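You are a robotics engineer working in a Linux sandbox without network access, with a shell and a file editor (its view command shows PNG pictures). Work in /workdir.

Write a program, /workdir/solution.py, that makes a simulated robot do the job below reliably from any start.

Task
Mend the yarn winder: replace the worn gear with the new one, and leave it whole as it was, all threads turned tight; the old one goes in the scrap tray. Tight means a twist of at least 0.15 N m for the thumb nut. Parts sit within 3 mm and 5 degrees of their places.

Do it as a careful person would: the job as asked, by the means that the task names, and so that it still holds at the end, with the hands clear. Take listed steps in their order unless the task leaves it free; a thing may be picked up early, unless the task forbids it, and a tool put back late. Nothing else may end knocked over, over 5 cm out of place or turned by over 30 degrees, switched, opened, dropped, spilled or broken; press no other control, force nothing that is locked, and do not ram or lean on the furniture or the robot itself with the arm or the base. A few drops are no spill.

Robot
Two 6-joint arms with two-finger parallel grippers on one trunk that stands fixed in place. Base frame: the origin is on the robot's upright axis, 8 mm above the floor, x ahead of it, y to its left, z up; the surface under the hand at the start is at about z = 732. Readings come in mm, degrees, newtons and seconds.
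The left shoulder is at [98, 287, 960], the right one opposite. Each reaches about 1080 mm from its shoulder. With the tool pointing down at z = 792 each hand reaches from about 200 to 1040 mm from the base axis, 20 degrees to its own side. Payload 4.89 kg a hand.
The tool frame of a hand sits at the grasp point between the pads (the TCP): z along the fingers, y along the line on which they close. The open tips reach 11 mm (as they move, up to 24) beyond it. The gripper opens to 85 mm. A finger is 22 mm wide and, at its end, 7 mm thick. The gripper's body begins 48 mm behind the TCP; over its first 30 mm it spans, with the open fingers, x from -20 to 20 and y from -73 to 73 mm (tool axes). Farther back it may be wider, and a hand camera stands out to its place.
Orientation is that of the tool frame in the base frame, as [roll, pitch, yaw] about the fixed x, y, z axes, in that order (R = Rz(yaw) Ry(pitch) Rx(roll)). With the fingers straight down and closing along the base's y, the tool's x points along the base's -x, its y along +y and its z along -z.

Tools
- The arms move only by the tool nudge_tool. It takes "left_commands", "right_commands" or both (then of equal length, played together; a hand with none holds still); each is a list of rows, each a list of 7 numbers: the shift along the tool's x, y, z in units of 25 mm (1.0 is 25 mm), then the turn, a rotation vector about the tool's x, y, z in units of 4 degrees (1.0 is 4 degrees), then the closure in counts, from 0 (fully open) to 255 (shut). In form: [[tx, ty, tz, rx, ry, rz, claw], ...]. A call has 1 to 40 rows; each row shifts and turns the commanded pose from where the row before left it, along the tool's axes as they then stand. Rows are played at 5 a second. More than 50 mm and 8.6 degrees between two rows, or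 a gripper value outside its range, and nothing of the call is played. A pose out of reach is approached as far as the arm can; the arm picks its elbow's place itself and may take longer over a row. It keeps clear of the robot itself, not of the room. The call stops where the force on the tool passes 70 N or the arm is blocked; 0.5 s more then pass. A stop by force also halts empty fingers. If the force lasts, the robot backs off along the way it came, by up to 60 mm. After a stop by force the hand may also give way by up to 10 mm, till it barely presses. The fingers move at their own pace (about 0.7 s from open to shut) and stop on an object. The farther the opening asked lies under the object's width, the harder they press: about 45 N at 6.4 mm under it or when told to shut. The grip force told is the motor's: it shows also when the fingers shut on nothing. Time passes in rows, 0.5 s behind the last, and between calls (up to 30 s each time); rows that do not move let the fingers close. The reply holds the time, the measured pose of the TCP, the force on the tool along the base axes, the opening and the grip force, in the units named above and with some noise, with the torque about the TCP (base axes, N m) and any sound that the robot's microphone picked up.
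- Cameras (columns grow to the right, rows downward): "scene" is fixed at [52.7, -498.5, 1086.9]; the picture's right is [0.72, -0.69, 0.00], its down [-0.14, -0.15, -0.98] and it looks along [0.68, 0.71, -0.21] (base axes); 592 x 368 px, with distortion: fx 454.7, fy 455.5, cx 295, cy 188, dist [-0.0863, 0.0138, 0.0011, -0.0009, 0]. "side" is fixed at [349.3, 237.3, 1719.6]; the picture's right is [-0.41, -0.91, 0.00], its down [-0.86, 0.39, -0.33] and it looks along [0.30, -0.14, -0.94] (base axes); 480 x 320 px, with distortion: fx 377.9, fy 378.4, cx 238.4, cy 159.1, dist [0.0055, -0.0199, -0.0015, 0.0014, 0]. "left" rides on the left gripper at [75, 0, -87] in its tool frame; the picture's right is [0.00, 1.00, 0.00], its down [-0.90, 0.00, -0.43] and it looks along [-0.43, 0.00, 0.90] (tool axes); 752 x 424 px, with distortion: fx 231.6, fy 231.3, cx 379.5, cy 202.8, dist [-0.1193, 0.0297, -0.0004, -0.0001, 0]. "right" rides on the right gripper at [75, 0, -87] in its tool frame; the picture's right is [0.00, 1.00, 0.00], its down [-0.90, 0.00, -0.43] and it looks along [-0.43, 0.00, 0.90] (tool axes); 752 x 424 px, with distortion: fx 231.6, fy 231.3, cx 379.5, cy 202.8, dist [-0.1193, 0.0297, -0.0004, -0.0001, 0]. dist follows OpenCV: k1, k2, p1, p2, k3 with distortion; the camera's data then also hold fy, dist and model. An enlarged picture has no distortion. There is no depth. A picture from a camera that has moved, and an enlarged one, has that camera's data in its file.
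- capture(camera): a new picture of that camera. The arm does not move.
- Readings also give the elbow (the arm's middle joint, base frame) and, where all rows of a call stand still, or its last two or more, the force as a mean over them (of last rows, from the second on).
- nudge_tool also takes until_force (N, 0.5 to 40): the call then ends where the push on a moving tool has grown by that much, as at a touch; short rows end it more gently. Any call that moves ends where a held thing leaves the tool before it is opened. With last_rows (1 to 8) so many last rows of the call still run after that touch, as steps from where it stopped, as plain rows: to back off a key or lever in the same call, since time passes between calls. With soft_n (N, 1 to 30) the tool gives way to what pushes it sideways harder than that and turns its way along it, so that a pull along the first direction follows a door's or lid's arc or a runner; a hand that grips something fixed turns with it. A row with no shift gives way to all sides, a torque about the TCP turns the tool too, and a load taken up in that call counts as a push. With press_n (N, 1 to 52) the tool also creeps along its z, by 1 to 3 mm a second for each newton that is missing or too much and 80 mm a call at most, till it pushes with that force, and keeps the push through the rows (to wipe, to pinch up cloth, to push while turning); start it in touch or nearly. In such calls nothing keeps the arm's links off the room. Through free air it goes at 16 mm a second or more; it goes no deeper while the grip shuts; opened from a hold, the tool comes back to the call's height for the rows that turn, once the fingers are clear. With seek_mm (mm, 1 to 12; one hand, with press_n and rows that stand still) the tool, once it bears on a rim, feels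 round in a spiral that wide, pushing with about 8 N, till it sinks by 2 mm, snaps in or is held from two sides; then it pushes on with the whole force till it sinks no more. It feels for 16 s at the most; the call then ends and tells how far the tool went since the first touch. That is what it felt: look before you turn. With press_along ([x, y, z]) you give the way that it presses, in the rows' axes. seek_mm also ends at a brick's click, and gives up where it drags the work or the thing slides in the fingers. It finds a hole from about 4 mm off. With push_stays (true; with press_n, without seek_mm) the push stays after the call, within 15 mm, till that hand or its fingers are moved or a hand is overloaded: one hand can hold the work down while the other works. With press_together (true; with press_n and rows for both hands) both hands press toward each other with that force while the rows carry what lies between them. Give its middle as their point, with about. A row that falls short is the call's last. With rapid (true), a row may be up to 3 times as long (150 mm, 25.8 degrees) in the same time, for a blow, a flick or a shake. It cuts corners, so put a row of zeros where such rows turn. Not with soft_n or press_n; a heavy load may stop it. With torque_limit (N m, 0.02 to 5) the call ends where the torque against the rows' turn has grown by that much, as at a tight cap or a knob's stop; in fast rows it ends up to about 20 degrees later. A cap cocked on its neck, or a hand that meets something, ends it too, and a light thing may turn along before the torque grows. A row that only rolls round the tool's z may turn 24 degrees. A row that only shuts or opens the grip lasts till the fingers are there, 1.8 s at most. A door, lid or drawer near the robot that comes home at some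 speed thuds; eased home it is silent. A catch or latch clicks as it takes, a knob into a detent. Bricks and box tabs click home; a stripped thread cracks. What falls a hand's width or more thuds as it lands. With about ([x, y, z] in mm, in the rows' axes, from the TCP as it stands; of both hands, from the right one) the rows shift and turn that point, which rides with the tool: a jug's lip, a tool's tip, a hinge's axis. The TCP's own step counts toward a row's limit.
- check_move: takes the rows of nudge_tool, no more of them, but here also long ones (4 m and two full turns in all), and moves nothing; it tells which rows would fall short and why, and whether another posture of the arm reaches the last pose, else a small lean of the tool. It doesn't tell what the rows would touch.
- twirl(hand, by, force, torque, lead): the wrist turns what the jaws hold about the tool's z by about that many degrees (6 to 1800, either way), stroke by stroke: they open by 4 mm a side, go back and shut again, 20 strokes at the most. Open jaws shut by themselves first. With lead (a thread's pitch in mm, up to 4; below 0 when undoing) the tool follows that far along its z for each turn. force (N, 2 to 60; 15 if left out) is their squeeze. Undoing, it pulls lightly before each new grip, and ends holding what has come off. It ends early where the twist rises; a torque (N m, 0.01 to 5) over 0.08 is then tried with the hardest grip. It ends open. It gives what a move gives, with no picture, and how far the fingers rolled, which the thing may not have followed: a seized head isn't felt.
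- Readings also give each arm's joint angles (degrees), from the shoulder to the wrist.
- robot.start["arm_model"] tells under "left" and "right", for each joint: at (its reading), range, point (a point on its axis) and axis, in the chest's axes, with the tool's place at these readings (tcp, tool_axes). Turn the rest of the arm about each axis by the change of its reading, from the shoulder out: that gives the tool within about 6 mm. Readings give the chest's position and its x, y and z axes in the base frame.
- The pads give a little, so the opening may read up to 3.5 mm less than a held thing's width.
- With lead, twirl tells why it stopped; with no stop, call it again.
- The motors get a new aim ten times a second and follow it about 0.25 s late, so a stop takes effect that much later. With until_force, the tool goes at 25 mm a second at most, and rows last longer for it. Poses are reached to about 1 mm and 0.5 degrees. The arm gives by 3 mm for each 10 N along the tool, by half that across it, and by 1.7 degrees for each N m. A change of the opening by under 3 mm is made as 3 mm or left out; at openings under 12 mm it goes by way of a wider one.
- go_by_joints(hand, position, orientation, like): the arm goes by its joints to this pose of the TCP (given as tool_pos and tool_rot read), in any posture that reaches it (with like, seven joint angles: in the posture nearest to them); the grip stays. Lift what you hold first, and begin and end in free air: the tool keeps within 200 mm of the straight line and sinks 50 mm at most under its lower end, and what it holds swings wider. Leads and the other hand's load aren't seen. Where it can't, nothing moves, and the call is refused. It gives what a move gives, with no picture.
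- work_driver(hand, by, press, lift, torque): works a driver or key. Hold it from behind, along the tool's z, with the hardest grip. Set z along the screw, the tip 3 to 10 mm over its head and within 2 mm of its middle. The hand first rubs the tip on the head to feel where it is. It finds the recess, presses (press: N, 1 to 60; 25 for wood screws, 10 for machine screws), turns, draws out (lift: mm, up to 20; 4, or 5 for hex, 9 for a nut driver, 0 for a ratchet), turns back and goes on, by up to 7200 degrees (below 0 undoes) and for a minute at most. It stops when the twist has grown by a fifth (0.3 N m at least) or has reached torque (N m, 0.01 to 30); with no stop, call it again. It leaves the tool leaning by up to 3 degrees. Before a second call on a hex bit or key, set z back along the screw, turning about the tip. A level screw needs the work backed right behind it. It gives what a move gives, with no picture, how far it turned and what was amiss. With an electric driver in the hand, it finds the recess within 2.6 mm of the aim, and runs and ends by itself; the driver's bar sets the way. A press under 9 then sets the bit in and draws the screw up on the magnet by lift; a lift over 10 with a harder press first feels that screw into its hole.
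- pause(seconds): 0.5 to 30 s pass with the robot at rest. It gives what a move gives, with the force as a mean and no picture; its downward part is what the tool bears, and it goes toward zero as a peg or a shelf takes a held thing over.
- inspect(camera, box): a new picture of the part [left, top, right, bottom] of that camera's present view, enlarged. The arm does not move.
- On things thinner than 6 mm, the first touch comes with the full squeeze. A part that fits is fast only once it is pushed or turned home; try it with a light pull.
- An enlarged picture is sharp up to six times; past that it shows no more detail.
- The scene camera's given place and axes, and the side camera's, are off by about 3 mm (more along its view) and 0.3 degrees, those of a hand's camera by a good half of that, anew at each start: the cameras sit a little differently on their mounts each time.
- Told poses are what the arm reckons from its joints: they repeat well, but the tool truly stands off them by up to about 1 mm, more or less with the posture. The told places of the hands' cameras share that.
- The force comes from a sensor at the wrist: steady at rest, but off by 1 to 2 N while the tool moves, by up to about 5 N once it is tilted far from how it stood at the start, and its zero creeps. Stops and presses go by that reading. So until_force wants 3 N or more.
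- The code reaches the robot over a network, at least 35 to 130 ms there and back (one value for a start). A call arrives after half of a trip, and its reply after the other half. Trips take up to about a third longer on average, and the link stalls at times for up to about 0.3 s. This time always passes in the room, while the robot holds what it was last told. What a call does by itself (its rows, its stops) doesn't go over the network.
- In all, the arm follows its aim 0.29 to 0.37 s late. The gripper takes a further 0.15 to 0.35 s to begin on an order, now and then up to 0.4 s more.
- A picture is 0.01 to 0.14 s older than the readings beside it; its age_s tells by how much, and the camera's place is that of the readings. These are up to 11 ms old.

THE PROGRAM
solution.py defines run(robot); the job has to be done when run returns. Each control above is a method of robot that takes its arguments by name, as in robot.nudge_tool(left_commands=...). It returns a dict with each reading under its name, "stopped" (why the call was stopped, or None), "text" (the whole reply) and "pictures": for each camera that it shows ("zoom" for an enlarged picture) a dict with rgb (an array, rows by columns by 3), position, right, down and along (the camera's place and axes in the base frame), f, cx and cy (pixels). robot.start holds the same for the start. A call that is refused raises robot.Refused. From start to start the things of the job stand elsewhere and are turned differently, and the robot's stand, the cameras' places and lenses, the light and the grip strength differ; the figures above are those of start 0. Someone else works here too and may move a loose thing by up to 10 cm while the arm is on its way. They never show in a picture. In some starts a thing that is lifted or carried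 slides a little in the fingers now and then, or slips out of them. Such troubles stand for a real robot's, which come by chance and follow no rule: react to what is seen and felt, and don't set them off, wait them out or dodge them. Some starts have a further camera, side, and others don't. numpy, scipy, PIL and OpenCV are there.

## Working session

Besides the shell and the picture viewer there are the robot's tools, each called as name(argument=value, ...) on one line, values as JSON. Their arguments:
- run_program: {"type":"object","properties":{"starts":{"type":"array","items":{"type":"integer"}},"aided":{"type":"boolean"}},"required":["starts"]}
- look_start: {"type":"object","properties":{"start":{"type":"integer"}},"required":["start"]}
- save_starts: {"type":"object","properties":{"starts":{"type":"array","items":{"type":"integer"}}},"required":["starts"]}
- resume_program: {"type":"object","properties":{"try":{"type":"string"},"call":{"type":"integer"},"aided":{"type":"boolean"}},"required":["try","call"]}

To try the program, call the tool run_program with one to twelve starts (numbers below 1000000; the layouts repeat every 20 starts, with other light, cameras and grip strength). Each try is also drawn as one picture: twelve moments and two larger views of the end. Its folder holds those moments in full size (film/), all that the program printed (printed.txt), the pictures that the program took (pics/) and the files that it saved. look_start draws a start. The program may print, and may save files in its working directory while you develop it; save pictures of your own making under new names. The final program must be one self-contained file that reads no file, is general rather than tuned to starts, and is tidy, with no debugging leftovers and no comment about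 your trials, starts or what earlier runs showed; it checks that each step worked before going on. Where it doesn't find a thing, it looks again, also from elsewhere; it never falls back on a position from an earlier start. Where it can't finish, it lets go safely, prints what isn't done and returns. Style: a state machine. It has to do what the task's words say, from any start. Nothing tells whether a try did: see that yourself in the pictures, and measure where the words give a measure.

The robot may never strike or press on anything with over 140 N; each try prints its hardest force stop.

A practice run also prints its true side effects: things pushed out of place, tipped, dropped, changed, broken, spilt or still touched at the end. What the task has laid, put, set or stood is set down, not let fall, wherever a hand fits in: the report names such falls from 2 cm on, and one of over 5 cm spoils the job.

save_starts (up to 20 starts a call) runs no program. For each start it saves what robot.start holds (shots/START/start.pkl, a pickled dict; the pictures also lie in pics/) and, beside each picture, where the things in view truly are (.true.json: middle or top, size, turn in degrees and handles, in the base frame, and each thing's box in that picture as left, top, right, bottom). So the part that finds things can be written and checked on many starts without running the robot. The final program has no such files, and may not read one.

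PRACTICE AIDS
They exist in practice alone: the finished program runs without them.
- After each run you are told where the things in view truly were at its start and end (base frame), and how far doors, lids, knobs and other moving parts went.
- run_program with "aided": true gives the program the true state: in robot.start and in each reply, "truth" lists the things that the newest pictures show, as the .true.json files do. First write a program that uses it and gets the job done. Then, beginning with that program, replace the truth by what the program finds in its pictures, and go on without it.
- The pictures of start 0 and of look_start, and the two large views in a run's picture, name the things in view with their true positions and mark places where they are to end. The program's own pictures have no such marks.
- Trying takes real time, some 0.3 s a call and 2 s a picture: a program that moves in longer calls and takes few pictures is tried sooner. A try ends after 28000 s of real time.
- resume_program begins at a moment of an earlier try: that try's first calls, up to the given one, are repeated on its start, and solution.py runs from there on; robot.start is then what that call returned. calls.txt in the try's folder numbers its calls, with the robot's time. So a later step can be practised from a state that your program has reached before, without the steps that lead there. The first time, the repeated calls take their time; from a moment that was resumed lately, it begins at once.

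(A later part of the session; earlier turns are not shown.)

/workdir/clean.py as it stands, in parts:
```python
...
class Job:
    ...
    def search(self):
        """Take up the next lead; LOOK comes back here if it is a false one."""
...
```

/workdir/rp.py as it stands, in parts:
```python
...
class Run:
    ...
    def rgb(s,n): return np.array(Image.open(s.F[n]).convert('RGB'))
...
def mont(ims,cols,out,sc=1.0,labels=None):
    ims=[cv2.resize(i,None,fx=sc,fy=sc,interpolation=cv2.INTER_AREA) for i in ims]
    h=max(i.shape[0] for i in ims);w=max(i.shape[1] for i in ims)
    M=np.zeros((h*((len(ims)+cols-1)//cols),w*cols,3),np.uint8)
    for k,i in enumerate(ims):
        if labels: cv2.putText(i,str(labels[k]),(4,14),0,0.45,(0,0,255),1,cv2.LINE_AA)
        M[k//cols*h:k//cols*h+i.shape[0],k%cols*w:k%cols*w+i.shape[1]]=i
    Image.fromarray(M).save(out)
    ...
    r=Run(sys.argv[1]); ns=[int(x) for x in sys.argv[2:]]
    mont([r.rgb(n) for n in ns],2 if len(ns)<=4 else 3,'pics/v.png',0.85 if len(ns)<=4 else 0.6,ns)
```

run_program(starts=[100,101,102,103,104,105,106,107], aided=true)

```text
start 100: the program ran to its end; ended at 979 s after 342 calls; force stops 0; side effects: winder old gear was dropped, not set down; picture: runs/016_start100/film.png
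truly, at the start (base frame, mm): large gear middle [641.0, 163.0, 775.0], turned -89.0 degrees; small gear middle [643.0, 55.0, 775.0], turned -89.0 degrees; new gear middle [679.0, 336.0, 757.0], turned 23.0 degrees; gear cover middle [642.0, 109.0, 802.0], turned -89.0 degrees; thumb nut middle [639.0, 234.0, 802.0], turned -89.0 degrees; thumb nut middle [645.0, -16.0, 802.0], turned -89.0 degrees; hand wheel middle [641.0, 163.0, 813.0], turned -89.0 degrees; winding cone middle [643.0, 55.0, 836.0], turned -89.0 degrees; worn gear middle [642.0, 99.0, 775.0], turned -89.0 degrees; scrap tray top [739.0, -169.0, 749.0], turned -89.0 degrees; scrap tray middle [739.0, -169.0, 756.0], turned -89.0 degrees
truly, at the end (base frame, mm): large gear middle [641.0, 163.0, 775.0], turned -89.0 degrees; small gear middle [643.0, 55.0, 775.0], turned -89.0 degrees; new gear middle [679.0, 336.0, 757.0], turned 23.0 degrees; gear cover middle [492.0, 105.0, 759.0], turned -89.0 degrees; thumb nut middle [488.0, 300.0, 753.0], turned 29.0 degrees; thumb nut middle [527.0, -104.0, 753.0], turned -109.0 degrees; hand wheel middle [577.0, 333.0, 763.0], turned -89.0 degrees; winding cone middle [602.0, -117.0, 786.0], turned -88.0 degrees; worn gear middle [726.0, -172.0, 761.0], turned -112.0 degrees; scrap tray top [739.0, -169.0, 749.0], turned -89.0 degrees
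right thumb nut, carry: drop
right thumb nut, grasp: it is no longer between the fingers
gear cover, carry: drop
worn gear, carry: drop
worn gear, grasp: it is no longer between the fingers
worn gear, grasp: it is no longer between the fingers
worn gear, grasp: it is no longer between the fingers
worn gear, grasp: it is no longer between the fingers
worn gear, grasp: it is no longer between the fingers
worn gear, grasp: it is no longer between the fingers
worn gear, grasp: it is no longer between the fingers
worn gear, grasp: it is no longer between the fingers
Not done: put the worn gear in the scrap tray; fit the new gear; fit the gear cover; fit the left thumb nut; fit the hand wheel; fit the right thumb nut; fit the winding cone
t 979.1 calls 339

start 101: the program ran to its end; ended at 698 s after 260 calls; force stops 0; side effects: none; picture: runs/016_start101/film.png
truly, at the start (base frame, mm): large gear middle [602.0, 13.0, 774.0], turned -94.0 degrees; small gear middle [595.0, -95.0, 774.0], turned -94.0 degrees; new gear middle [784.0, 192.0, 756.0], turned -72.0 degrees; gear cover middle [598.0, -41.0, 801.0], turned -94.0 degrees; thumb nut middle [606.0, 83.0, 801.0], turned -94.0 degrees; thumb nut middle [590.0, -166.0, 801.0], turned -94.0 degrees; hand wheel middle [602.0, 13.0, 812.0], turned -94.0 degrees; winding cone middle [595.0, -95.0, 836.0], turned -94.0 degrees; worn gear middle [598.0, -51.0, 774.0], turned -94.0 degrees; scrap tray top [670.0, -326.0, 748.0], turned -94.0 degrees; scrap tray middle [670.0, -326.0, 755.0], turned -94.0 degrees; leaflet middle [877.0, -98.0, 877.0], turned -97.0 degrees
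truly, at the end (base frame, mm): large gear middle [602.0, 13.0, 774.0], turned -94.0 degrees; small gear middle [595.0, -95.0, 774.0], turned -94.0 degrees; new gear middle [776.0, 34.0, 759.0], turned -31.0 degrees; gear cover middle [448.0, -31.0, 758.0], turned -94.0 degrees; thumb nut middle [462.0, 163.0, 752.0], turned 149.0 degrees; thumb nut middle [466.0, -243.0, 752.0], turned 24.0 degrees; hand wheel middle [553.0, 187.0, 762.0], turned -103.0 degrees; winding cone middle [539.0, -263.0, 786.0], turned -94.0 degrees; worn gear middle [670.0, -326.0, 760.0], turned -94.0 degrees; scrap tray top [670.0, -326.0, 748.0], turned -94.0 degrees; scrap tray middle [670.0, -326.0, 755.0], turned -94.0 degrees
hand wheel, carry: drop
new gear, carry: drop
new gear, grasp: it is no longer between the fingers
new gear, grasp: the fingers shut to 0 mm
new gear, grasp: the fingers shut to 0 mm
new gear, grasp: it is no longer between the fingers
new gear, grasp: it is no longer between the fingers
new gear, grasp: it is no longer between the fingers
new gear, grasp: the fingers shut to 0 mm
new gear, grasp: it is no longer between the fingers
Not done: fit the new gear; fit the gear cover; fit the left thumb nut; fit the hand wheel; fit the right thumb nut; fit the winding cone
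t 697.9 calls 258

start 102: the program ran to its end; ended at 776 s after 282 calls; force stops 0; side effects: none; picture: runs/016_start102/film.png
truly, at the start (base frame, mm): large gear middle [636.0, 111.0, 764.0], turned -82.0 degrees; small gear middle [651.0, 4.0, 764.0], turned -82.0 degrees; new gear middle [675.0, 370.0, 746.0], turned -42.0 degrees; gear cover middle [643.0, 58.0, 791.0], turned -82.0 degrees; thumb nut middle [626.0, 182.0, 791.0], turned -82.0 degrees; thumb nut middle [660.0, -66.0, 791.0], turned -82.0 degrees; hand wheel middle [636.0, 111.0, 802.0], turned -82.0 degrees; winding cone middle [651.0, 4.0, 826.0], turned -82.0 degrees; worn gear middle [645.0, 48.0, 764.0], turned -82.0 degrees; scrap tray top [771.0, -207.0, 738.0], turned -82.0 degrees; scrap tray middle [771.0, -207.0, 745.0], turned -82.0 degrees
truly, at the end (base frame, mm): large gear middle [636.0, 111.0, 764.0], turned -82.0 degrees; small gear middle [651.0, 4.0, 764.0], turned -82.0 degrees; new gear middle [645.0, 48.0, 764.0], turned -53.0 degrees; gear cover middle [643.0, 59.0, 791.0], turned -82.0 degrees; thumb nut middle [503.0, 158.0, 747.0], turned -83.0 degrees; thumb nut middle [555.0, -167.0, 742.0], turned 38.0 degrees; hand wheel middle [569.0, 276.0, 752.0], turned -83.0 degrees; winding cone middle [630.0, -171.0, 776.0], turned -83.0 degrees; worn gear middle [769.0, -207.0, 750.0], turned -83.0 degrees; scrap tray top [771.0, -207.0, 738.0], turned -82.0 degrees
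new gear, carry: drop
left thumb nut, carry: drop
left thumb nut, grasp: there is no room for the hand
left thumb nut, grasp: there is no room for the hand
left thumb nut, grasp: there is no room for the hand
left thumb nut, grasp: it is no longer between the fingers
left thumb nut, grasp: there is no room for the hand
left thumb nut, grasp: there is no room for the hand
left thumb nut, grasp: there is no room for the hand
left thumb nut, grasp: it is no longer between the fingers
Not done: fit the left thumb nut; fit the hand wheel; fit the right thumb nut; fit the winding cone
t 775.8 calls 278

start 103: the program ran to its end; ended at 883 s after 205 calls; force stops 1, the hardest at 79 N; side effects: none; picture: runs/016_start103/film.png
truly, at the start (base frame, mm): large gear middle [664.0, 142.0, 779.0], turned -89.0 degrees; small gear middle [666.0, 34.0, 779.0], turned -89.0 degrees; new gear middle [759.0, 375.0, 761.0], turned -156.0 degrees; gear cover middle [665.0, 88.0, 806.0], turned -89.0 degrees; thumb nut middle [663.0, 213.0, 806.0], turned -89.0 degrees; thumb nut middle [668.0, -37.0, 806.0], turned -89.0 degrees; hand wheel middle [664.0, 142.0, 817.0], turned -89.0 degrees; winding cone middle [666.0, 34.0, 840.0], turned -89.0 degrees; worn gear middle [666.0, 78.0, 779.0], turned -89.0 degrees; scrap tray top [760.0, -190.0, 753.0], turned -89.0 degrees; scrap tray middle [760.0, -190.0, 760.0], turned -89.0 degrees
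truly, at the end (base frame, mm): large gear middle [664.0, 142.0, 779.0], turned -89.0 degrees; small gear middle [666.0, 34.0, 779.0], turned -89.0 degrees; new gear middle [759.0, 375.0, 761.0], turned -156.0 degrees; gear cover middle [665.0, 88.0, 806.0], turned -89.0 degrees; thumb nut middle [663.0, 213.0, 806.0], turned -89.0 degrees; thumb nut middle [654.0, -112.0, 762.0], turned -6.0 degrees; hand wheel middle [664.0, 142.0, 817.0], turned -89.0 degrees; winding cone middle [624.0, -138.0, 790.0], turned -89.0 degrees; worn gear middle [666.0, 78.0, 779.0], turned -89.0 degrees; scrap tray top [760.0, -190.0, 753.0], turned -89.0 degrees; scrap tray middle [760.0, -190.0, 760.0], turned -89.0 degrees; leaflet middle [954.0, 188.0, 881.0], turned -89.0 degrees
right thumb nut, carry: drop
right thumb nut, grasp: stopped in row 2 (right hand): the force on the tool passed its limit at 79 N (the readings are from after the stop); the commanded pose is now the measured one
right thumb nut, grasp: it is no longer between the fingers
right thumb nut, grasp: there is no room for the hand
right thumb nut, grasp: there is no room for the hand
right thumb nut, grasp: there is no room for the hand
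right thumb nut, grasp: there is no room for the hand
right thumb nut, grasp: there is no room for the hand
Traceback (most recent call last):
  File "solution.py", line 1453, in run
    try: Job(spy).run()
         ~~~~~~~~~~~~^^
  File "solution.py", line 883, in run
    state = getattr(self, state.name.lower())()
  File "solution.py", line 1511, in _jlook2
    try: return _jlook(s)
                ~~~~~~^^^
  File "solution.py", line 1443, in g
    try: return f(s)
                ~^^^
  File "solution.py", line 1109, in look
    picture = self.arm.look(thing.middle, thing.span)
  File "solution.py", line 1520, in _look2
    raise SystemError("quit")
SystemError: quit

t 883.2 calls 196

start 104: the program ran to its end; ended at 719 s after 210 calls; force stops 0; side effects: none; picture: runs/016_start104/film.png
truly, at the start (base frame, mm): large gear middle [778.0, 57.0, 770.0], turned -103.0 degrees; small gear middle [753.0, -48.0, 770.0], turned -103.0 degrees; new gear middle [802.0, 258.0, 752.0], turned 56.0 degrees; gear cover middle [766.0, 5.0, 797.0], turned -103.0 degrees; thumb nut middle [794.0, 126.0, 797.0], turned -103.0 degrees; thumb nut middle [737.0, -117.0, 797.0], turned -103.0 degrees; hand wheel middle [778.0, 57.0, 808.0], turned -103.0 degrees; winding cone middle [753.0, -48.0, 832.0], turned -103.0 degrees; worn gear middle [764.0, -5.0, 770.0], turned -103.0 degrees; scrap tray top [789.0, -288.0, 744.0], turned -103.0 degrees; scrap tray middle [789.0, -288.0, 751.0], turned -103.0 degrees
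truly, at the end (base frame, mm): large gear middle [778.0, 57.0, 770.0], turned -103.0 degrees; small gear middle [753.0, -48.0, 770.0], turned -103.0 degrees; new gear middle [802.0, 258.0, 752.0], turned 56.0 degrees; gear cover middle [766.0, 5.0, 797.0], turned -103.0 degrees; thumb nut middle [794.0, 126.0, 797.0], turned -103.0 degrees; thumb nut middle [594.0, -172.0, 753.0], turned 75.0 degrees; hand wheel middle [778.0, 57.0, 808.0], turned -103.0 degrees; winding cone middle [669.0, -204.0, 782.0], turned 172.0 degrees; worn gear middle [764.0, -5.0, 770.0], turned -103.0 degrees; scrap tray top [789.0, -288.0, 744.0], turned -103.0 degrees
winding cone, carry: drop
winding cone, carry: stopped in row 10 (right hand): the held thing left the tool; the commanded pose is now the measured one
right thumb nut, carry: drop
right thumb nut, grasp: it is no longer between the fingers
right thumb nut, grasp: it is no longer between the fingers
right thumb nut, grasp: there is no room for the hand
right thumb nut, grasp: there is no room for the hand
right thumb nut, grasp: there is no room for the hand
right thumb nut, grasp: there is no room for the hand
right thumb nut, grasp: there is no room for the hand
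right thumb nut, grasp: there is no room for the hand
Not done: take off the right thumb nut; take off the hand wheel; take off the left thumb nut; take off the gear cover; put the worn gear in the scrap tray; fit the new gear; fit the gear cover; fit the left thumb nut; fit the hand wheel; fit the right thumb nut; fit the winding cone
t 719.3 calls 201

start 105: the program ran to its end; ended at 948 s after 229 calls; force stops 0; side effects: none; picture: runs/016_start105/film.png
truly, at the start (base frame, mm): large gear middle [697.0, 82.0, 775.0], turned -82.0 degrees; small gear middle [711.0, -25.0, 775.0], turned -82.0 degrees; new gear middle [759.0, 209.0, 757.0], turned 37.0 degrees; gear cover middle [704.0, 29.0, 802.0], turned -82.0 degrees; thumb nut middle [687.0, 153.0, 802.0], turned -82.0 degrees; thumb nut middle [721.0, -95.0, 802.0], turned -82.0 degrees; hand wheel middle [697.0, 82.0, 813.0], turned -82.0 degrees; winding cone middle [711.0, -25.0, 837.0], turned -82.0 degrees; worn gear middle [705.0, 19.0, 775.0], turned -82.0 degrees; scrap tray top [830.0, -237.0, 749.0], turned -82.0 degrees; scrap tray middle [830.0, -237.0, 756.0], turned -82.0 degrees
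truly, at the end (base frame, mm): large gear middle [697.0, 82.0, 775.0], turned -82.0 degrees; small gear middle [711.0, -25.0, 775.0], turned -82.0 degrees; new gear middle [759.0, 209.0, 757.0], turned 37.0 degrees; gear cover middle [704.0, 29.0, 802.0], turned -82.0 degrees; thumb nut middle [687.0, 153.0, 802.0], turned -82.0 degrees; thumb nut middle [411.0, -298.0, 758.0], turned -147.0 degrees; hand wheel middle [697.0, 82.0, 813.0], turned -82.0 degrees; winding cone middle [689.0, -200.0, 787.0], turned -82.0 degrees; worn gear middle [705.0, 19.0, 775.0], turned -82.0 degrees; scrap tray top [830.0, -237.0, 749.0], turned -82.0 degrees; scrap tray middle [830.0, -237.0, 756.0], turned -82.0 degrees
winding cone, carry: drop
right thumb nut, carry: drop
right thumb nut, grasp: there is no room for the hand
right thumb nut, grasp: there is no room for the hand
right thumb nut, grasp: it is no longer between the fingers
right thumb nut, grasp: it is no longer between the fingers
right thumb nut, grasp: there is no room for the hand
le "solution.py", line 1453, in run
    try: Job(spy).run()
         ~~~~~~~~~~~~^^
  File "solution.py", line 883, in run
    state = getattr(self, state.name.lower())()
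  File "solution.py", line 1498, in _search2
    return _search(s)
  File "solution.py", line 1443, in g
    try: return f(s)
                ~^^^
  File "solution.py", line 1131, in search
    pose = next(self.leads, None)
  File "solution.py", line 1037, in sweep
    picture = arm.look(middle + UP * thing.height / 2, 90 + thing.span)
  File "solution.py", line 1520, in _look2
    raise SystemError("quit")
SystemError: quit

t 947.5 calls 218

start 106: the program ran to its end; ended at 628 s after 203 calls; force stops 0; side effects: none; picture: runs/016_start106/film.png
truly, at the start (base frame, mm): large gear middle [684.0, 92.0, 763.0], turned -88.0 degrees; small gear middle [688.0, -16.0, 763.0], turned -88.0 degrees; new gear middle [617.0, 324.0, 745.0], turned 104.0 degrees; gear cover middle [686.0, 38.0, 790.0], turned -88.0 degrees; thumb nut middle [682.0, 163.0, 790.0], turned -88.0 degrees; thumb nut middle [691.0, -87.0, 790.0], turned -88.0 degrees; hand wheel middle [684.0, 92.0, 801.0], turned -88.0 degrees; winding cone middle [688.0, -16.0, 825.0], turned -88.0 degrees; worn gear middle [687.0, 28.0, 763.0], turned -88.0 degrees; scrap tray top [786.0, -239.0, 737.0], turned -88.0 degrees; scrap tray middle [786.0, -239.0, 744.0], turned -88.0 degrees
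truly, at the end (base frame, mm): large gear middle [684.0, 92.0, 763.0], turned -88.0 degrees; small gear middle [688.0, -16.0, 763.0], turned -88.0 degrees; new gear middle [615.0, 332.0, 745.0], turned 98.0 degrees; gear cover middle [686.0, 39.0, 790.0], turned -88.0 degrees; thumb nut middle [616.0, 302.0, 747.0], turned 171.0 degrees; thumb nut middle [669.0, -233.0, 741.0], turned 153.0 degrees; hand wheel middle [543.0, 257.0, 751.0], turned -88.0 degrees; winding cone middle [590.0, -191.0, 775.0], turned -91.0 degrees; worn gear middle [687.0, 28.0, 763.0], turned -88.0 degrees; scrap tray top [786.0, -239.0, 737.0], turned -88.0 degrees
left thumb nut, carry: drop
left thumb nut, grasp: there is no room for the hand
left thumb nut, grasp: it is no longer between the fingers
left thumb nut, grasp: there is no room for the hand
left thumb nut, grasp: there is no room for the hand
left thumb nut, grasp: there is no room for the hand
left thumb nut, grasp: there is no room for the hand
left thumb nut, grasp: there is no room for the hand
left thumb nut, grasp: there is no room for the hand
Not done: take off the left thumb nut; take off the gear cover; put the worn gear in the scrap tray; fit the new gear; fit the gear cover; fit the left thumb nut; fit the hand wheel; fit the right thumb nut; fit the winding cone
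t 628.4 calls 199

start 107: the program ran to its end; ended at 551 s after 157 calls; force stops 0; side effects: none; picture: runs/016_start107/film.png
truly, at the start (base frame, mm): large gear middle [750.0, 113.0, 775.0], turned -77.0 degrees; small gear middle [774.0, 8.0, 775.0], turned -77.0 degrees; new gear middle [655.0, 255.0, 757.0], turned -6.0 degrees; gear cover middle [762.0, 60.0, 802.0], turned -77.0 degrees; thumb nut middle [734.0, 182.0, 802.0], turned -77.0 degrees; thumb nut middle [790.0, -62.0, 802.0], turned -77.0 degrees; hand wheel middle [750.0, 113.0, 813.0], turned -77.0 degrees; winding cone middle [774.0, 8.0, 837.0], turned -77.0 degrees; worn gear middle [764.0, 51.0, 775.0], turned -77.0 degrees; scrap tray top [913.0, -193.0, 749.0], turned -77.0 degrees
truly, at the end (base frame, mm): large gear middle [750.0, 113.0, 775.0], turned -77.0 degrees; small gear middle [774.0, 8.0, 775.0], turned -77.0 degrees; new gear middle [655.0, 255.0, 757.0], turned -6.0 degrees; gear cover middle [762.0, 60.0, 802.0], turned -77.0 degrees; thumb nut middle [734.0, 182.0, 802.0], turned -77.0 degrees; thumb nut middle [691.0, -172.0, 758.0], turned 103.0 degrees; hand wheel middle [750.0, 113.0, 813.0], turned -77.0 degrees; winding cone middle [769.0, -169.0, 787.0], turned -76.0 degrees; worn gear middle [764.0, 51.0, 775.0], turned -77.0 degrees; scrap tray top [913.0, -193.0, 749.0], turned -77.0 degrees
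right thumb nut, carry: drop
right thumb nut, grasp: it is no longer between the fingers
right thumb nut, grasp: it is no longer between the fingers
right thumb nut, grasp: it is no longer between the fingers
right thumb nut, grasp: it is no longer between the fingers
right thumb nut, grasp: there is no room for the hand
right thumb nut, grasp: there is no room for the hand
right thumb nut, grasp: there is no room for the hand
right thumb nut, grasp: there is no room for the hand
Not done: take off the right thumb nut; take off the hand wheel; take off the left thumb nut; take off the gear cover; put the worn gear in the scrap tray; fit the new gear; fit the gear cover; fit the left thumb nut; fit the hand wheel; fit the right thumb nut; fit the winding cone
t 550.5 calls 151
```

```bash
cd /workdir && cat > lg.sh <<'E'
#!/bin/bash
# lg.sh RUN k n : show n lines after the k-th DROP (k<0: from the end)
f=runs/$1/log.txt; if [ $2 -lt 0 ]; then l=$(grep -n "DROP at" $f | tail $2 | head -1 | cut -d: -f1); else l=$(grep -n "DROP at" $f | sed -n $2p | cut -d: -f1); fi
tail -n +$l $f | grep -v "^     #" | head -$3 | cut -c1-200
E
chmod +x lg.sh; for s in 100 101 102 103; do echo == $s; ./lg.sh 016_start$s -1 28; done
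```

```text
== 100
  DROP at row 18 lean False
  !!TROUBLE Trouble('drop')
RECOVER  worn gear SCRAP t571
  TRUTH worn gear [283.3  76.7  16.8] tilt 0 | believed [279.3  88.8 157.4] tilt 0
SEARCH  worn gear SCRAP t573
     @211 find pts360 g4 span115 cpu1.3 (282.6 77.9 0.2|-0.0 -0.0 -2.9) score 0.56 other 0.26
     @211 fallen span115 cpu37.4 [224 82 27 tilt 82 s0.76 e12.2] [224 86 27 tilt 82 s0.76 e12.1]
LOOK  worn gear SCRAP t574
     @213 find pts80 g18 span25 cpu0.2 (280.2 92.1 -0.1|0.0 0.0 -0.0) score 0.95 other 0.00
     @215 find pts360 g4 span20 cpu0.2 (233.8 69.9 25.3|44.1 -70.4 -53.8) score 0.27 other 0.00
     @215 fallen span20 cpu5.7 [237 64 37 tilt 90 s0.67 e10.2] [213 81 36 tilt 90 s0.66 e10.0] [223 68 26 tilt 90 s0.66 e9.6] [223 69 26 tilt 90 s0.65 e9.5]
  TRUTH worn gear [283.3  76.7  16.8] tilt 0 | believed [236.9  64.4  36.9] tilt 90
LOOK  worn gear SCRAP t609
     @217 find pts80 g18 span25 cpu0.2 (280.0 92.3 0.0|0.0 0.0 -0.0) score 0.94 other 0.00
     @219 find pts360 g4 span20 cpu0.3 (217.6 64.5 36.9|-82.2 42.7 -89.6) score 0.35 other 0.00
     @219 fallen span20 cpu5.9 [239 64 47 tilt 94 s0.68 e10.3] [238 62 39 tilt 94 s0.68 e10.2] [224 63 35 tilt 86 s0.64 e9.3] [229 62 44 tilt 94 s0.64 e9.3]
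  TRUTH worn gear [283.3  76.7  16.8] tilt 0 | believed [238.9  63.8  47.3] tilt 94
GRASP  worn gear SCRAP t619
     @222 find pts360 g4 span3 cpu0.2 (223.4 64.5 48.4|-93.8 -9.0 -88.8) score 0.05 other 0.00
  !!TROUBLE Trouble('it is no longer between the fingers')
RECOVER  worn gear SCRAP t634
LET_GO  worn gear SCRAP t635
LOOK  worn gear SCRAP t636
     @226 find pts80 g18 span25 cpu0.2 (280.1 88.4 -0.3|0.0 0.0 -0.0) score 0.98 other 0.00
     @228 find pts360 g4 span20 cpu0.2 (231.6 69.9 48.3|-93.8 -9.3 -88.6) score 0.12 other 0.11
     @228 fallen span20 cpu5.8 [262 47 26 tilt 91 s0.62 e8.6] [263 47 26 tilt 91 s0.63 e8.6] [263 47 37 tilt 91 s0.57 e7.9] [259 47 50 tilt 91 s0.46 e6.9]
  TRUTH worn gear [283.3  76.7  16.8] tilt 0 | believed [261.9  47.   25.5] tilt 91
LOOK  worn gear SCRAP t645
== 101
  DROP at row 13 lean True
  !!TROUBLE Trouble('drop')
RECOVER  new gear MOUNT t410
  TRUTH new gear [-86.4 171.4  15.4] tilt 133 | believed [-49.6  38.9 153.9] tilt 0
SEARCH  new gear MOUNT t412
     @171 find pts360 g4 span115 cpu1.1 (-130.8 2.7 -0.0|0.0 -0.0 -1.3) score 0.25 other 0.21
     @171 fallen span115 cpu36.6 [-66 -65 68 tilt 87 s0.64 e10.0] [-104 -65 67 tilt 87 s0.64 e9.9] [-11 -67 26 tilt 87 s0.62 e9.9] [14 -67 26 tilt 87 s0.62 e9.9]
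LOOK  new gear MOUNT t414
     @173 find pts360 g4 span20 cpu0.2 (-46.7 -56.5 67.0|85.8 15.4 -0.9) score 0.12 other 0.00
     @173 fallen span20 cpu5.6 [-71 -69 68 tilt 69 s0.65 e9.8] [-64 -68 65 tilt 69 s0.63 e9.5] [-65 -64 56 tilt 69 s0.62 e9.5]
  TRUTH new gear [-86.4 171.4  15.4] tilt 133 | believed [-70.5 -68.8  68.2] tilt 69
GRASP  new gear MOUNT t446
     @176 find pts360 g4 span3 cpu0.2 (-68.4 -75.9 63.4|-68.9 -4.5 -1.1) score 0.18 other 0.00
  !!TROUBLE Trouble('it is no longer between the fingers')
RECOVER  new gear MOUNT t458
LET_GO  new gear MOUNT t460
LOOK  new gear MOUNT t461
     @180 find pts360 g4 span20 cpu0.3 (-49.1 -77.1 63.8|-68.1 -11.4 -5.1) score 0.21 other 0.00
     @180 fallen span20 cpu6.0 [-47 -60 88 tilt 80 s0.64 e9.6] [-51 -59 82 tilt 80 s0.63 e9.5] [-55 -55 60 tilt 80 s0.61 e9.3] [-54 -56 67 tilt 80 s0.61 e9.2]
  TRUTH new gear [-86.4 171.4  15.4] tilt 133 | believed [-47.4 -59.6  88.2] tilt 80
LOOK  new gear MOUNT t466
     @182 find pts360 g4 span20 cpu0.2 (-32.3 -76.0 86.0|-79.8 5.3 1.8) score 0.48 other 0.39
     @182 fallen span20 cpu6.0 [-40 -56 94 tilt 83 s0.65 e9.9] [-40 -56 94 tilt 83 s0.65 e9.9] [-40 -55 88 tilt 83 s0.65 e9.8] [-30 -53 76 tilt 82 s0.64 e9.7]
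  TRUTH new gear [-86.4 171.4  15.4] tilt 133 | believed [-40.1 -55.8  94.2] tilt 83
LOOK  new gear MOUNT t474
     @184 find pts360 g4 span20 cpu0.2 (-47.2 -65.6 92.8|-82.4 12.0 1.7) score 0.50 other 0.00
     @184 fallen span20 cpu5.8 [-38 -53 88 tilt 84 s0.66 e10.0] [-38 -54 95 tilt 84 s0.66 e10.0] [-41 -52 79 tilt 84 s0.65 e9.9] [-26 -51 72 tilt 84 s0.64 e9.8]
  TRUTH new gear [-86.4 171.4  15.4] tilt 133 | believed [-38.3 -53.3  87.8] tilt 84
== 102
  DROP at row 7 lean True
  !!TROUBLE Trouble('drop')
RECOVER  left thumb nut MOUNT t468
  TRUTH thumb nut [-166.6  -66.2    8.3] tilt 180 | believed [-155.1  -56.2  148.7] tilt 0
SEARCH  left thumb nut MOUNT t470
     @198 find pts186 g1 span115 cpu0.3 (-167.9 -64.6 0.0|0.0 0.0 0.0) score 0.87 other 0.60
     @198 fallen span115 cpu24.7 [-151 27 13 tilt 91 s0.70 e9.2] [-151 25 24 tilt 91 s0.70 e9.1] [-143 -1 23 tilt 91 s0.66 e8.7] [-197 -37 13 tilt 87 s0.58 e7.5]
LOOK  left thumb nut MOUNT t472
     @200 find pts186 g1 span20 cpu0.1 (-134.6 8.4 12.9|-78.5 -61.2 98.5) score 0.59 other 0.00
     @200 fallen span20 cpu3.3 [-148 38 13 tilt 86 s0.63 e7.4] [-143 6 13 tilt 93 s0.64 e7.2] [-143 3 13 tilt 94 s0.65 e7.1]
  TRUTH thumb nut [-166.6  -66.2    8.3] tilt 180 | believed [-148.2   37.7   12.8] tilt 86
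LOOK  left thumb nut MOUNT t500
     @202 find pts186 g1 span20 cpu0.0 (-158.7 41.0 12.4|86.2 -2.0 90.0) score 0.29 other 0.00
     @202 fallen span20 cpu3.5
  TRUTH thumb nut [-166.6  -66.2    8.3] tilt 180 | believed [-148.2   37.7   12.8] tilt 86
  TRUTH thumb nut [-166.6  -66.2    8.3] tilt 180 | believed [-148.2   37.7   12.8] tilt 86
SEARCH  left thumb nut MOUNT t505
     @204 find pts186 g1 span115 cpu0.3 (-168.4 -65.9 -0.0|0.0 0.0 0.0) score 0.88 other 0.82
     @204 fallen span115 cpu25.6 [-214 -16 23 tilt 91 s0.58 e7.4] [-221 -22 46 tilt 89 s0.58 e7.2] [-75 -49 13 tilt 94 s0.62 e7.1]
LOOK  left thumb nut MOUNT t510
     @206 find pts186 g1 span20 cpu0.0 (-165.2 -67.3 -0.0|0.0 0.0 0.0) score 0.58 other 0.00
     @206 fallen span20 cpu3.5 [-167 -66 8 tilt 179 s0.62 e7.3] [-167 -67 8 tilt 179 s0.59 e6.9] [-163 -68 9 tilt 11 s0.66 e6.5] [-164 -68 9 tilt 9 s0.66 e6.4]
  TRUTH thumb nut [-166.6  -66.2    8.3] tilt 180 | believed [-166.8  -66.5    8.1] tilt 179
GRASP  left thumb nut MOUNT t542
     @209 find pts186 g1 span3 cpu0.0 (-166.4 -66.6 16.2|-179.8 0.0 10.0) score 0.81 other 0.00
DRAW_OFF  left thumb nut MOUNT t554
CARRY  left thumb nut MOUNT t555
ALIGN  left thumb nut MOUNT t562
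== 103
  DROP at row 7 lean False
  !!TROUBLE Trouble('drop')
RECOVER  right thumb nut ASIDE t141
  TRUTH thumb nut [199.7 -15.6  12.7] tilt 90 | believed [157.7 -46.6 135.7] tilt 0
SEARCH  right thumb nut ASIDE t143
     @60 find pts186 g1 span115 cpu0.2 (121.1 9.2 -0.0|0.0 0.0 0.0) score 0.55 other 0.49
     @60 fallen span115 cpu22.7 [217 62 14 tilt 100 s0.73 e9.3] [143 5 13 tilt 92 s0.68 e9.3] [225 -46 87 tilt 28 s0.60 e5.9]
LOOK  right thumb nut ASIDE t147
     @63 find pts186 g1 span20 cpu0.0 (225.4 54.3 15.1|-99.4 -15.5 93.9) score 0.27 other 0.00
     @63 fallen span20 cpu3.1
  TRUTH thumb nut [199.  -15.6  13.1] tilt 90 | believed [217.   61.7  13.8] tilt 100
SEARCH  right thumb nut ASIDE t178
LOOK  right thumb nut ASIDE t178
     @65 find pts186 g1 span20 cpu0.0 (155.6 1.1 13.3|90.9 17.0 91.3) score 0.23 other 0.00
     @65 fallen span20 cpu2.6 [159 -0 11 tilt 48 s0.50 e4.9]
  TRUTH thumb nut [199.  -15.6  13.1] tilt 90 | believed [159.   -0.5  11.2] tilt 48
LOOK  right thumb nut ASIDE t187
     @67 find pts186 g1 span20 cpu0.0 (154.4 0.5 5.7|47.1 -7.3 87.5) score 0.39 other 0.00
     @67 fallen span20 cpu3.2 [166 -1 9 tilt 7 s0.51 e4.9]
  TRUTH thumb nut [199.  -15.6  13.1] tilt 90 | believed [165.9  -1.    8.8] tilt 7
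GRASP  right thumb nut ASIDE t193
  !!TROUBLE Trouble('stopped in row 2 (right hand): the force on the tool passed its limit at 79 N (the readings are from after the stop); the commanded pose is now the measured one')
RECOVER  right thumb nut ASIDE t201
LET_GO  right thumb nut ASIDE t202
LOOK  right thumb nut ASIDE t204
     @73 find pts186 g1 span20 cpu0.0 (158.1 -0.3 0.9|-1.4 -6.4 91.5) score 0.29 other 0.00
     @73 fallen span20 cpu2.8
  TRUTH thumb nut [199.  -15.6  13.1] tilt 90 | believed [165.9  -1.    8.8] tilt 7
```

```bash
cd /workdir && for s in 104 105 106 107; do echo == $s; ./lg.sh 016_start$s -1 9 | tail -7; done; cat > g4.py <<'E'
from rp import *
L=[('100',211),('101',171),('102',198),('103',60)]
import re
for s in ('104','105','106','107'):
    t=open(f'runs/016_start{s}/log.txt').read(); t=t[t.rindex('DROP at'):]
    L.append((s,int(re.search(r'@(\d+) fallen span115',t).group(1))))
mont([Run('016_start'+s).rgb(n) for s,n in L],2,'pics/v.png',0.9,L)
E
python3 g4.py
```

```text
== 104
RECOVER  right thumb nut ASIDE t229
  TRUTH thumb nut [183.9  -4.9  10.2] tilt 173 | believed [191.3 -92.1 151.2] tilt 0
SEARCH  right thumb nut ASIDE t231
     @91 find pts186 g1 span115 cpu0.2 (186.3 -6.1 0.0|0.0 0.0 0.0) score 0.85 other 0.54
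     @91 fallen span115 cpu23.1 [186 -6 9 tilt 173 s0.80 e9.4] [189 -18 34 tilt 17 s0.78 e7.6] [135 -21 78 tilt 174 s0.56 e6.6] [249 -60 13 tilt 91 s0.53 e6.3]
LOOK  right thumb nut ASIDE t233
     @93 find pts186 g1 span20 cpu0.0 (185.4 -4.5 17.5|175.6 0.3 -30.8) score 0.65 other 0.00
== 105
RECOVER  right thumb nut ASIDE t190
  TRUTH thumb nut [ 285.4 -333.8   13.4] tilt 90 | believed [167.  -59.2 151.8] tilt 1
SEARCH  right thumb nut ASIDE t193
     @73 find pts186 g1 span115 cpu0.2 (122.8 11.8 -0.0|0.0 0.0 0.0) score 0.56 other 0.50
     @73 fallen span115 cpu23.2 [143 5 13 tilt 94 s0.69 e9.1] [144 -4 36 tilt 93 s0.70 e9.0] [221 64 14 tilt 99 s0.70 e8.9]
LOOK  right thumb nut ASIDE t196
     @75 find pts186 g1 span20 cpu0.0 (143.0 20.7 13.7|88.7 37.9 95.3) score 0.41 other 0.00
== 106
RECOVER  left thumb nut ASIDE t281
  TRUTH thumb nut [-267.2  -60.7   14.3] tilt 144 | believed [-172.8  -16.6  148.6] tilt 1
SEARCH  left thumb nut ASIDE t283
     @114 find pts186 g1 span115 cpu0.2 (-263.5 -61.5 -0.0|0.0 0.0 0.0) score 0.79 other 0.65
     @114 fallen span115 cpu22.2 [-143 -0 31 tilt 95 s0.76 e9.8] [-146 -30 13 tilt 87 s0.74 e9.3] [-289 -63 40 tilt 164 s0.71 e8.4] [-149 37 13 tilt 90 s0.58 e7.5]
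LOOK  left thumb nut ASIDE t286
     @116 find pts186 g1 span20 cpu0.0 (-143.3 11.1 31.7|-93.8 -14.8 88.1) score 0.31 other 0.00
== 107
RECOVER  right thumb nut ASIDE t152
  TRUTH thumb nut [ 268.4 -107.3    8.2] tilt 180 | believed [ 200.2 -107.   150.6] tilt 0
SEARCH  right thumb nut ASIDE t155
     @62 find pts186 g1 span115 cpu0.2 (268.9 -108.7 -0.0|0.0 0.0 0.0) score 0.89 other 0.47
     @62 fallen span115 cpu23.0 [266 -111 33 tilt 167 s0.72 e8.6] [148 -16 60 tilt 98 s0.64 e8.2]
LOOK  right thumb nut ASIDE t156
     @64 find pts186 g1 span20 cpu0.0 (268.4 -109.3 -0.1|0.0 0.0 0.0) score 0.46 other 0.00
```

View /workdir/pics/v.png

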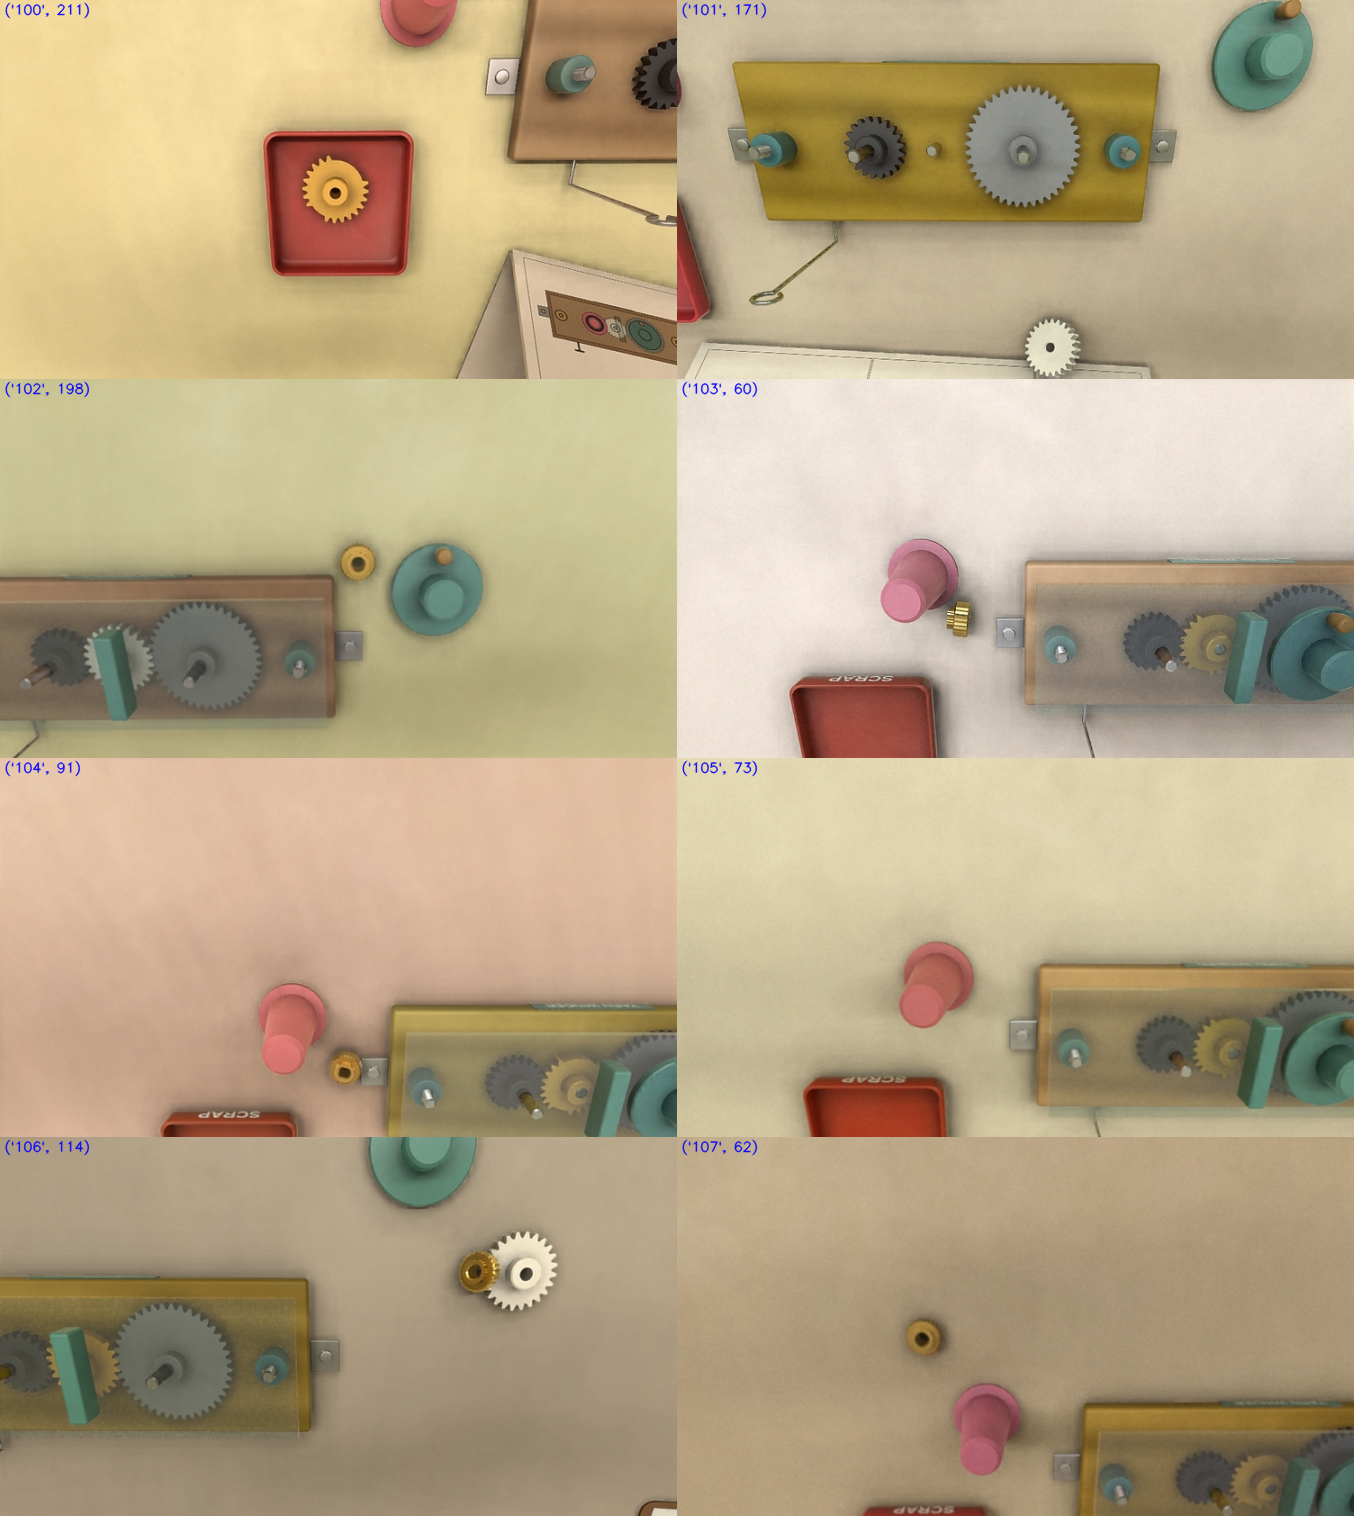

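```bash
cd /workdir && ./lg.sh 016_start102 -1 52 | tail -25; echo; ./lg.sh 016_start107 -1 40 | tail -31; echo;  ./lg.sh 016_start100 1 44 | tail -41
```

```text
ALIGN  left thumb nut MOUNT t562
     @213 find pts186 g45 span8 cpu0.3 (-120.1 -122.3 47.5|-144.7 2.0 -88.1) score 0.55 other 0.00
     @213 find pts186 g1 span2 cpu0.0 (-119.9 -122.9 47.5|-143.8 2.1 -88.0) score 0.57 other 0.00
   hold (-0.1 1.3 -18.2|-174.7 0.1 -90.0) frame change (0.0 0.0 0.0|0.0 0.0 0.0)
SET_DOWN  left thumb nut MOUNT t563
LET_GO  left thumb nut MOUNT t566
LOOK  left thumb nut MOUNT t568
     @218 find pts186 g1 span20 cpu0.1 (-117.6 -136.6 15.8|-145.1 0.3 -89.8) score 0.16 other 0.00
     @218 fallen span20 cpu3.4
  TRUTH thumb nut [-117.2 -126.4   13.3] tilt 90 | believed [-120.6 -119.2   13.4] tilt 108
  TRUTH thumb nut [-117.2 -126.4   13.3] tilt 90 | believed [-120.6 -119.2   13.4] tilt 108
SEARCH  left thumb nut MOUNT t574
     @220 find pts186 g1 span115 cpu0.2 (-161.2 -5.3 -0.0|0.0 0.0 0.0) score 0.55 other 0.52
     @220 fallen span115 cpu25.8 [-143 -20 47 tilt 94 s0.56 e7.3] [-156 -51 35 tilt 92 s0.55 e7.3] [-196 -31 13 tilt 88 s0.52 e7.2] [-123 -125 23 tilt 167 s0.52 e6.1]
LOOK  left thumb nut MOUNT t581
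     @222 find pts186 g1 span20 cpu0.0 (-162.2 -41.1 47.3|-94.1 -0.8 -89.9) score 0.22 other 0.00
     @222 fallen span20 cpu3.7
  TRUTH thumb nut [-117.2 -126.4   13.3] tilt 90 | believed [-142.7  -20.1   46.8] tilt 94
SEARCH  left thumb nut MOUNT t611
LOOK  left thumb nut MOUNT t611
     @224 find pts186 g1 span20 cpu0.0 (-150.9 -30.9 35.2|-91.2 -15.9 -81.6) score 0.36 other 0.00
     @224 fallen span20 cpu3.8 [-143 -16 22 tilt 92 s0.62 e7.3] [-144 -21 34 tilt 96 s0.57 e6.5] [-144 -38 50 tilt 88 s0.52 e5.8]
  TRUTH thumb nut [-117.2 -126.4   13.3] tilt 90 | believed [-143.1  -15.8   22.2] tilt 92
LOOK  left thumb nut MOUNT t620
     @226 find pts186 g1 span20 cpu0.0 (-143.6 0.7 22.5|91.7 -0.4 -91.5) score 0.40 other 0.00

     @64 fallen span20 cpu3.2 [268 -107 8 tilt 180 s0.62 e7.3] [268 -107 8 tilt 179 s0.61 e7.2] [268 -111 9 tilt 9 s0.59 e5.8] [268 -111 9 tilt 10 s0.58 e5.8]
  TRUTH thumb nut [ 268.4 -107.3    8.2] tilt 180 | believed [ 268.3 -107.1    8.1] tilt 180
GRASP  right thumb nut ASIDE t183
     @67 find pts186 g1 span3 cpu0.0 (268.6 -105.3 16.1|-179.6 -0.0 10.0) score 0.45 other 0.00
  !!TROUBLE Trouble('it is no longer between the fingers')
RECOVER  right thumb nut ASIDE t194
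LET_GO  right thumb nut ASIDE t195
LOOK  right thumb nut ASIDE t197
     @71 find pts186 g1 span20 cpu0.0 (266.7 -119.7 16.1|-179.6 -0.0 10.0) score 0.01 other 0.00
     @71 fallen span20 cpu2.9
SEARCH  right thumb nut ASIDE t203
     @73 find pts186 g1 span115 cpu0.2 (176.5 -144.5 -0.0|0.0 0.0 0.0) score 0.88 other 0.42
     @73 fallen span115 cpu23.1
LOOK  right thumb nut ASIDE t210
     @75 find pts186 g1 span20 cpu0.0 (176.7 -145.0 0.0|0.0 0.0 0.0) score 0.53 other 0.00
     @75 fallen span20 cpu2.7 [177 -145 8 tilt 179 s0.69 e8.1] [177 -145 8 tilt 180 s0.67 e7.9] [174 -146 9 tilt 8 s0.62 e6.1] [174 -147 10 tilt 13 s0.56 e5.6]
GRASP  right thumb nut ASIDE t238
     @78 find pts186 g1 span3 cpu0.0 (180.2 -143.5 16.3|-179.9 -0.0 6.0) score 0.41 other 0.00
  !!TROUBLE Trouble('it is no longer between the fingers')
RECOVER  right thumb nut ASIDE t248
LET_GO  right thumb nut ASIDE t250
LOOK  right thumb nut ASIDE t251
     @82 find pts186 g1 span20 cpu0.0 (176.3 -144.7 16.4|-179.9 -0.0 6.0) score 0.60 other 0.00
     @82 fallen span20 cpu2.8 [176 -145 8 tilt 179 s0.60 e7.1] [176 -145 8 tilt 179 s0.60 e7.0] [177 -148 9 tilt 9 s0.57 e5.6] [178 -149 10 tilt 13 s0.54 e5.3]
GRASP  right thumb nut ASIDE t257
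     @85 find pts186 g1 span3 cpu0.0 (176.7 -141.8 16.1|-179.4 0.0 -16.0) score 0.46 other 0.00
  !!TROUBLE Trouble('it is no longer between the fingers')
RECOVER  right thumb nut ASIDE t267
LET_GO  right thumb nut ASIDE t268
LOOK  right thumb nut ASIDE t269
     @89 find pts186 g1 span20 cpu0.0 (176.5 -144.7 16.4|-179.4 0.0 -16.0) score 0.60 other 0.00

  TRUTH thumb nut [216.  -88.9   8.5] tilt 180 | believed [186.3 -87.7 151.1] tilt 0
SEARCH  right thumb nut ASIDE t144
     @58 find pts186 g1 span115 cpu0.2 (215.9 -88.6 -0.1|0.0 0.0 0.0) score 0.90 other 0.51
     @58 fallen span115 cpu22.9 [146 -3 54 tilt 93 s0.61 e7.4] [212 33 59 tilt 95 s0.74 e6.8]
LOOK  right thumb nut ASIDE t146
     @60 find pts186 g1 span20 cpu0.0 (216.7 -90.5 -0.1|0.0 0.0 0.0) score 0.47 other 0.00
     @60 fallen span20 cpu3.3 [217 -88 8 tilt 179 s0.61 e7.2] [217 -88 8 tilt 179 s0.61 e7.2] [216 -92 9 tilt 9 s0.58 e5.7] [216 -92 9 tilt 11 s0.57 e5.6]
  TRUTH thumb nut [216.  -88.9   8.5] tilt 180 | believed [216.6 -88.5   8.2] tilt 179
GRASP  right thumb nut ASIDE t172
     @63 find pts186 g1 span3 cpu0.0 (216.9 -85.7 16.2|-179.1 0.0 13.9) score 0.46 other 0.00
  !!TROUBLE Trouble('it is no longer between the fingers')
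RECOVER  right thumb nut ASIDE t182
LET_GO  right thumb nut ASIDE t184
LOOK  right thumb nut ASIDE t185
     @67 find pts186 g1 span20 cpu0.1 (216.3 -89.1 16.1|-179.1 0.0 13.9) score 0.59 other 0.00
     @67 fallen span20 cpu2.9 [216 -89 8 tilt 179 s0.60 e7.0] [216 -89 8 tilt 179 s0.60 e7.0] [219 -90 9 tilt 8 s0.65 e6.3] [219 -90 9 tilt 8 s0.65 e6.3]
  TRUTH thumb nut [216.  -88.9   8.5] tilt 180 | believed [216.3 -89.    8.2] tilt 179
GRASP  right thumb nut ASIDE t191
     @70 find pts186 g1 span3 cpu0.0 (216.4 -87.3 16.1|-180.0 0.0 -13.9) score 0.50 other 0.00
DRAW_OFF  right thumb nut ASIDE t205
CARRY  right thumb nut ASIDE t207
ALIGN  right thumb nut ASIDE t214
     @77 find pts186 g45 span8 cpu0.3 (216.9 -124.9 45.9|88.8 -19.3 -129.7) score 0.43 other 0.00
     @77 find pts186 g1 span2 cpu0.0 (217.0 -124.9 46.0|88.8 -19.3 -129.7) score 0.43 other 0.00
   hold (0.0 0.2 -13.3|136.8 -7.9 -18.1) frame change (0.0 0.0 0.0|0.0 0.0 0.0)
SET_DOWN  right thumb nut ASIDE t216
LET_GO  right thumb nut ASIDE t219
LOOK  right thumb nut ASIDE t220
     @83 find pts186 g1 span20 cpu0.0 (216.4 -124.5 15.3|88.4 -19.5 -130.0) score 0.50 other 0.00
     @83 fallen span20 cpu3.3 [210 -119 13 tilt 94 s0.52 e6.0] [210 -119 13 tilt 94 s0.52 e6.0]
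  TRUTH thumb nut [ 208.2 -119.7   12.5] tilt 90 | believed [ 209.7 -119.4   13.2] tilt 94
GRASP  right thumb nut ASIDE t230
     @86 find pts186 g1 span3 cpu0.0 (215.8 -124.7 13.6|93.8 -3.2 -130.2) score 0.53 other 0.00
DRAW_OFF  right thumb nut ASIDE t244
CARRY  right thumb nut ASIDE t246
ALIGN  right thumb nut ASIDE t251
     @93 find pts186 g45 span8 cpu0.2 (211.7 -125.5 32.2|37.0 -15.7 -159.9) score 0.43 other 0.33
     @93 find pts186 g1 span2 cpu0.0 (211.7 -124.5 31.9|37.6 -15.9 -160.0) score 0.43 other 0.00
   hold (0.1 -9.3 -22.8|84.1 -20.1 -177.7) frame change (0.0 0.0 0.0|0.0 0.0 0.0)
SET_DOWN  right thumb nut ASIDE t253
LET_GO  right thumb nut ASIDE t255
```

```bash
cd /workdir && ./lg.sh 016_start100 1 60 | tail -16; python3 - <<'E'
from rp import *
L=[('100',60),('100',63),('100',77),('100',83),('100',86),('100',93),('102',209),('102',213),('102',218),('107',64),('107',67),('107',71)]
mont([Run('016_start'+s).rgb(n) for s,n in L],3,'pics/v.png',0.65,L)
E
```

```text
LOOK  right thumb nut ASIDE t257
     @99 find pts186 g1 span20 cpu0.0 (209.6 -124.6 5.9|38.0 -15.5 -160.2) score 0.67 other 0.00
     @99 fallen span20 cpu2.9 [209 -119 11 tilt 42 s0.69 e6.9] [209 -119 11 tilt 42 s0.69 e6.9] [209 -119 11 tilt 43 s0.69 e6.9] [209 -119 11 tilt 43 s0.67 e6.8]
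  TRUTH thumb nut [ 209.2 -119.7   10.5] tilt 42 | believed [ 209.2 -119.2   11.2] tilt 42
GRASP  right thumb nut ASIDE t263
     @102 find pts186 g1 span3 cpu0.0 (209.6 -124.9 5.6|36.5 -21.6 -150.7) score 0.55 other 0.00
DRAW_OFF  right thumb nut ASIDE t275
CARRY  right thumb nut ASIDE t276
ALIGN  right thumb nut ASIDE t280
     @106 find pts186 g45 span8 cpu0.2 (210.1 -118.6 19.3|-0.1 0.4 -144.8) score 0.60 other 0.60
     @106 find pts186 g1 span2 cpu0.0 (210.2 -118.8 19.4|0.2 0.2 -144.8) score 0.60 other 0.00
   hold (-0.0 -5.1 -26.4|25.5 -16.3 -148.6) frame change (0.0 0.0 0.0|0.0 0.0 0.0)
SET_DOWN  right thumb nut ASIDE t282
LET_GO  right thumb nut ASIDE t284
LOOK  right thumb nut ASIDE t285
     @111 find pts186 g1 span20 cpu0.0 (210.8 -120.2 1.2|0.0 0.0 -144.8) score 0.68 other 0.00
```

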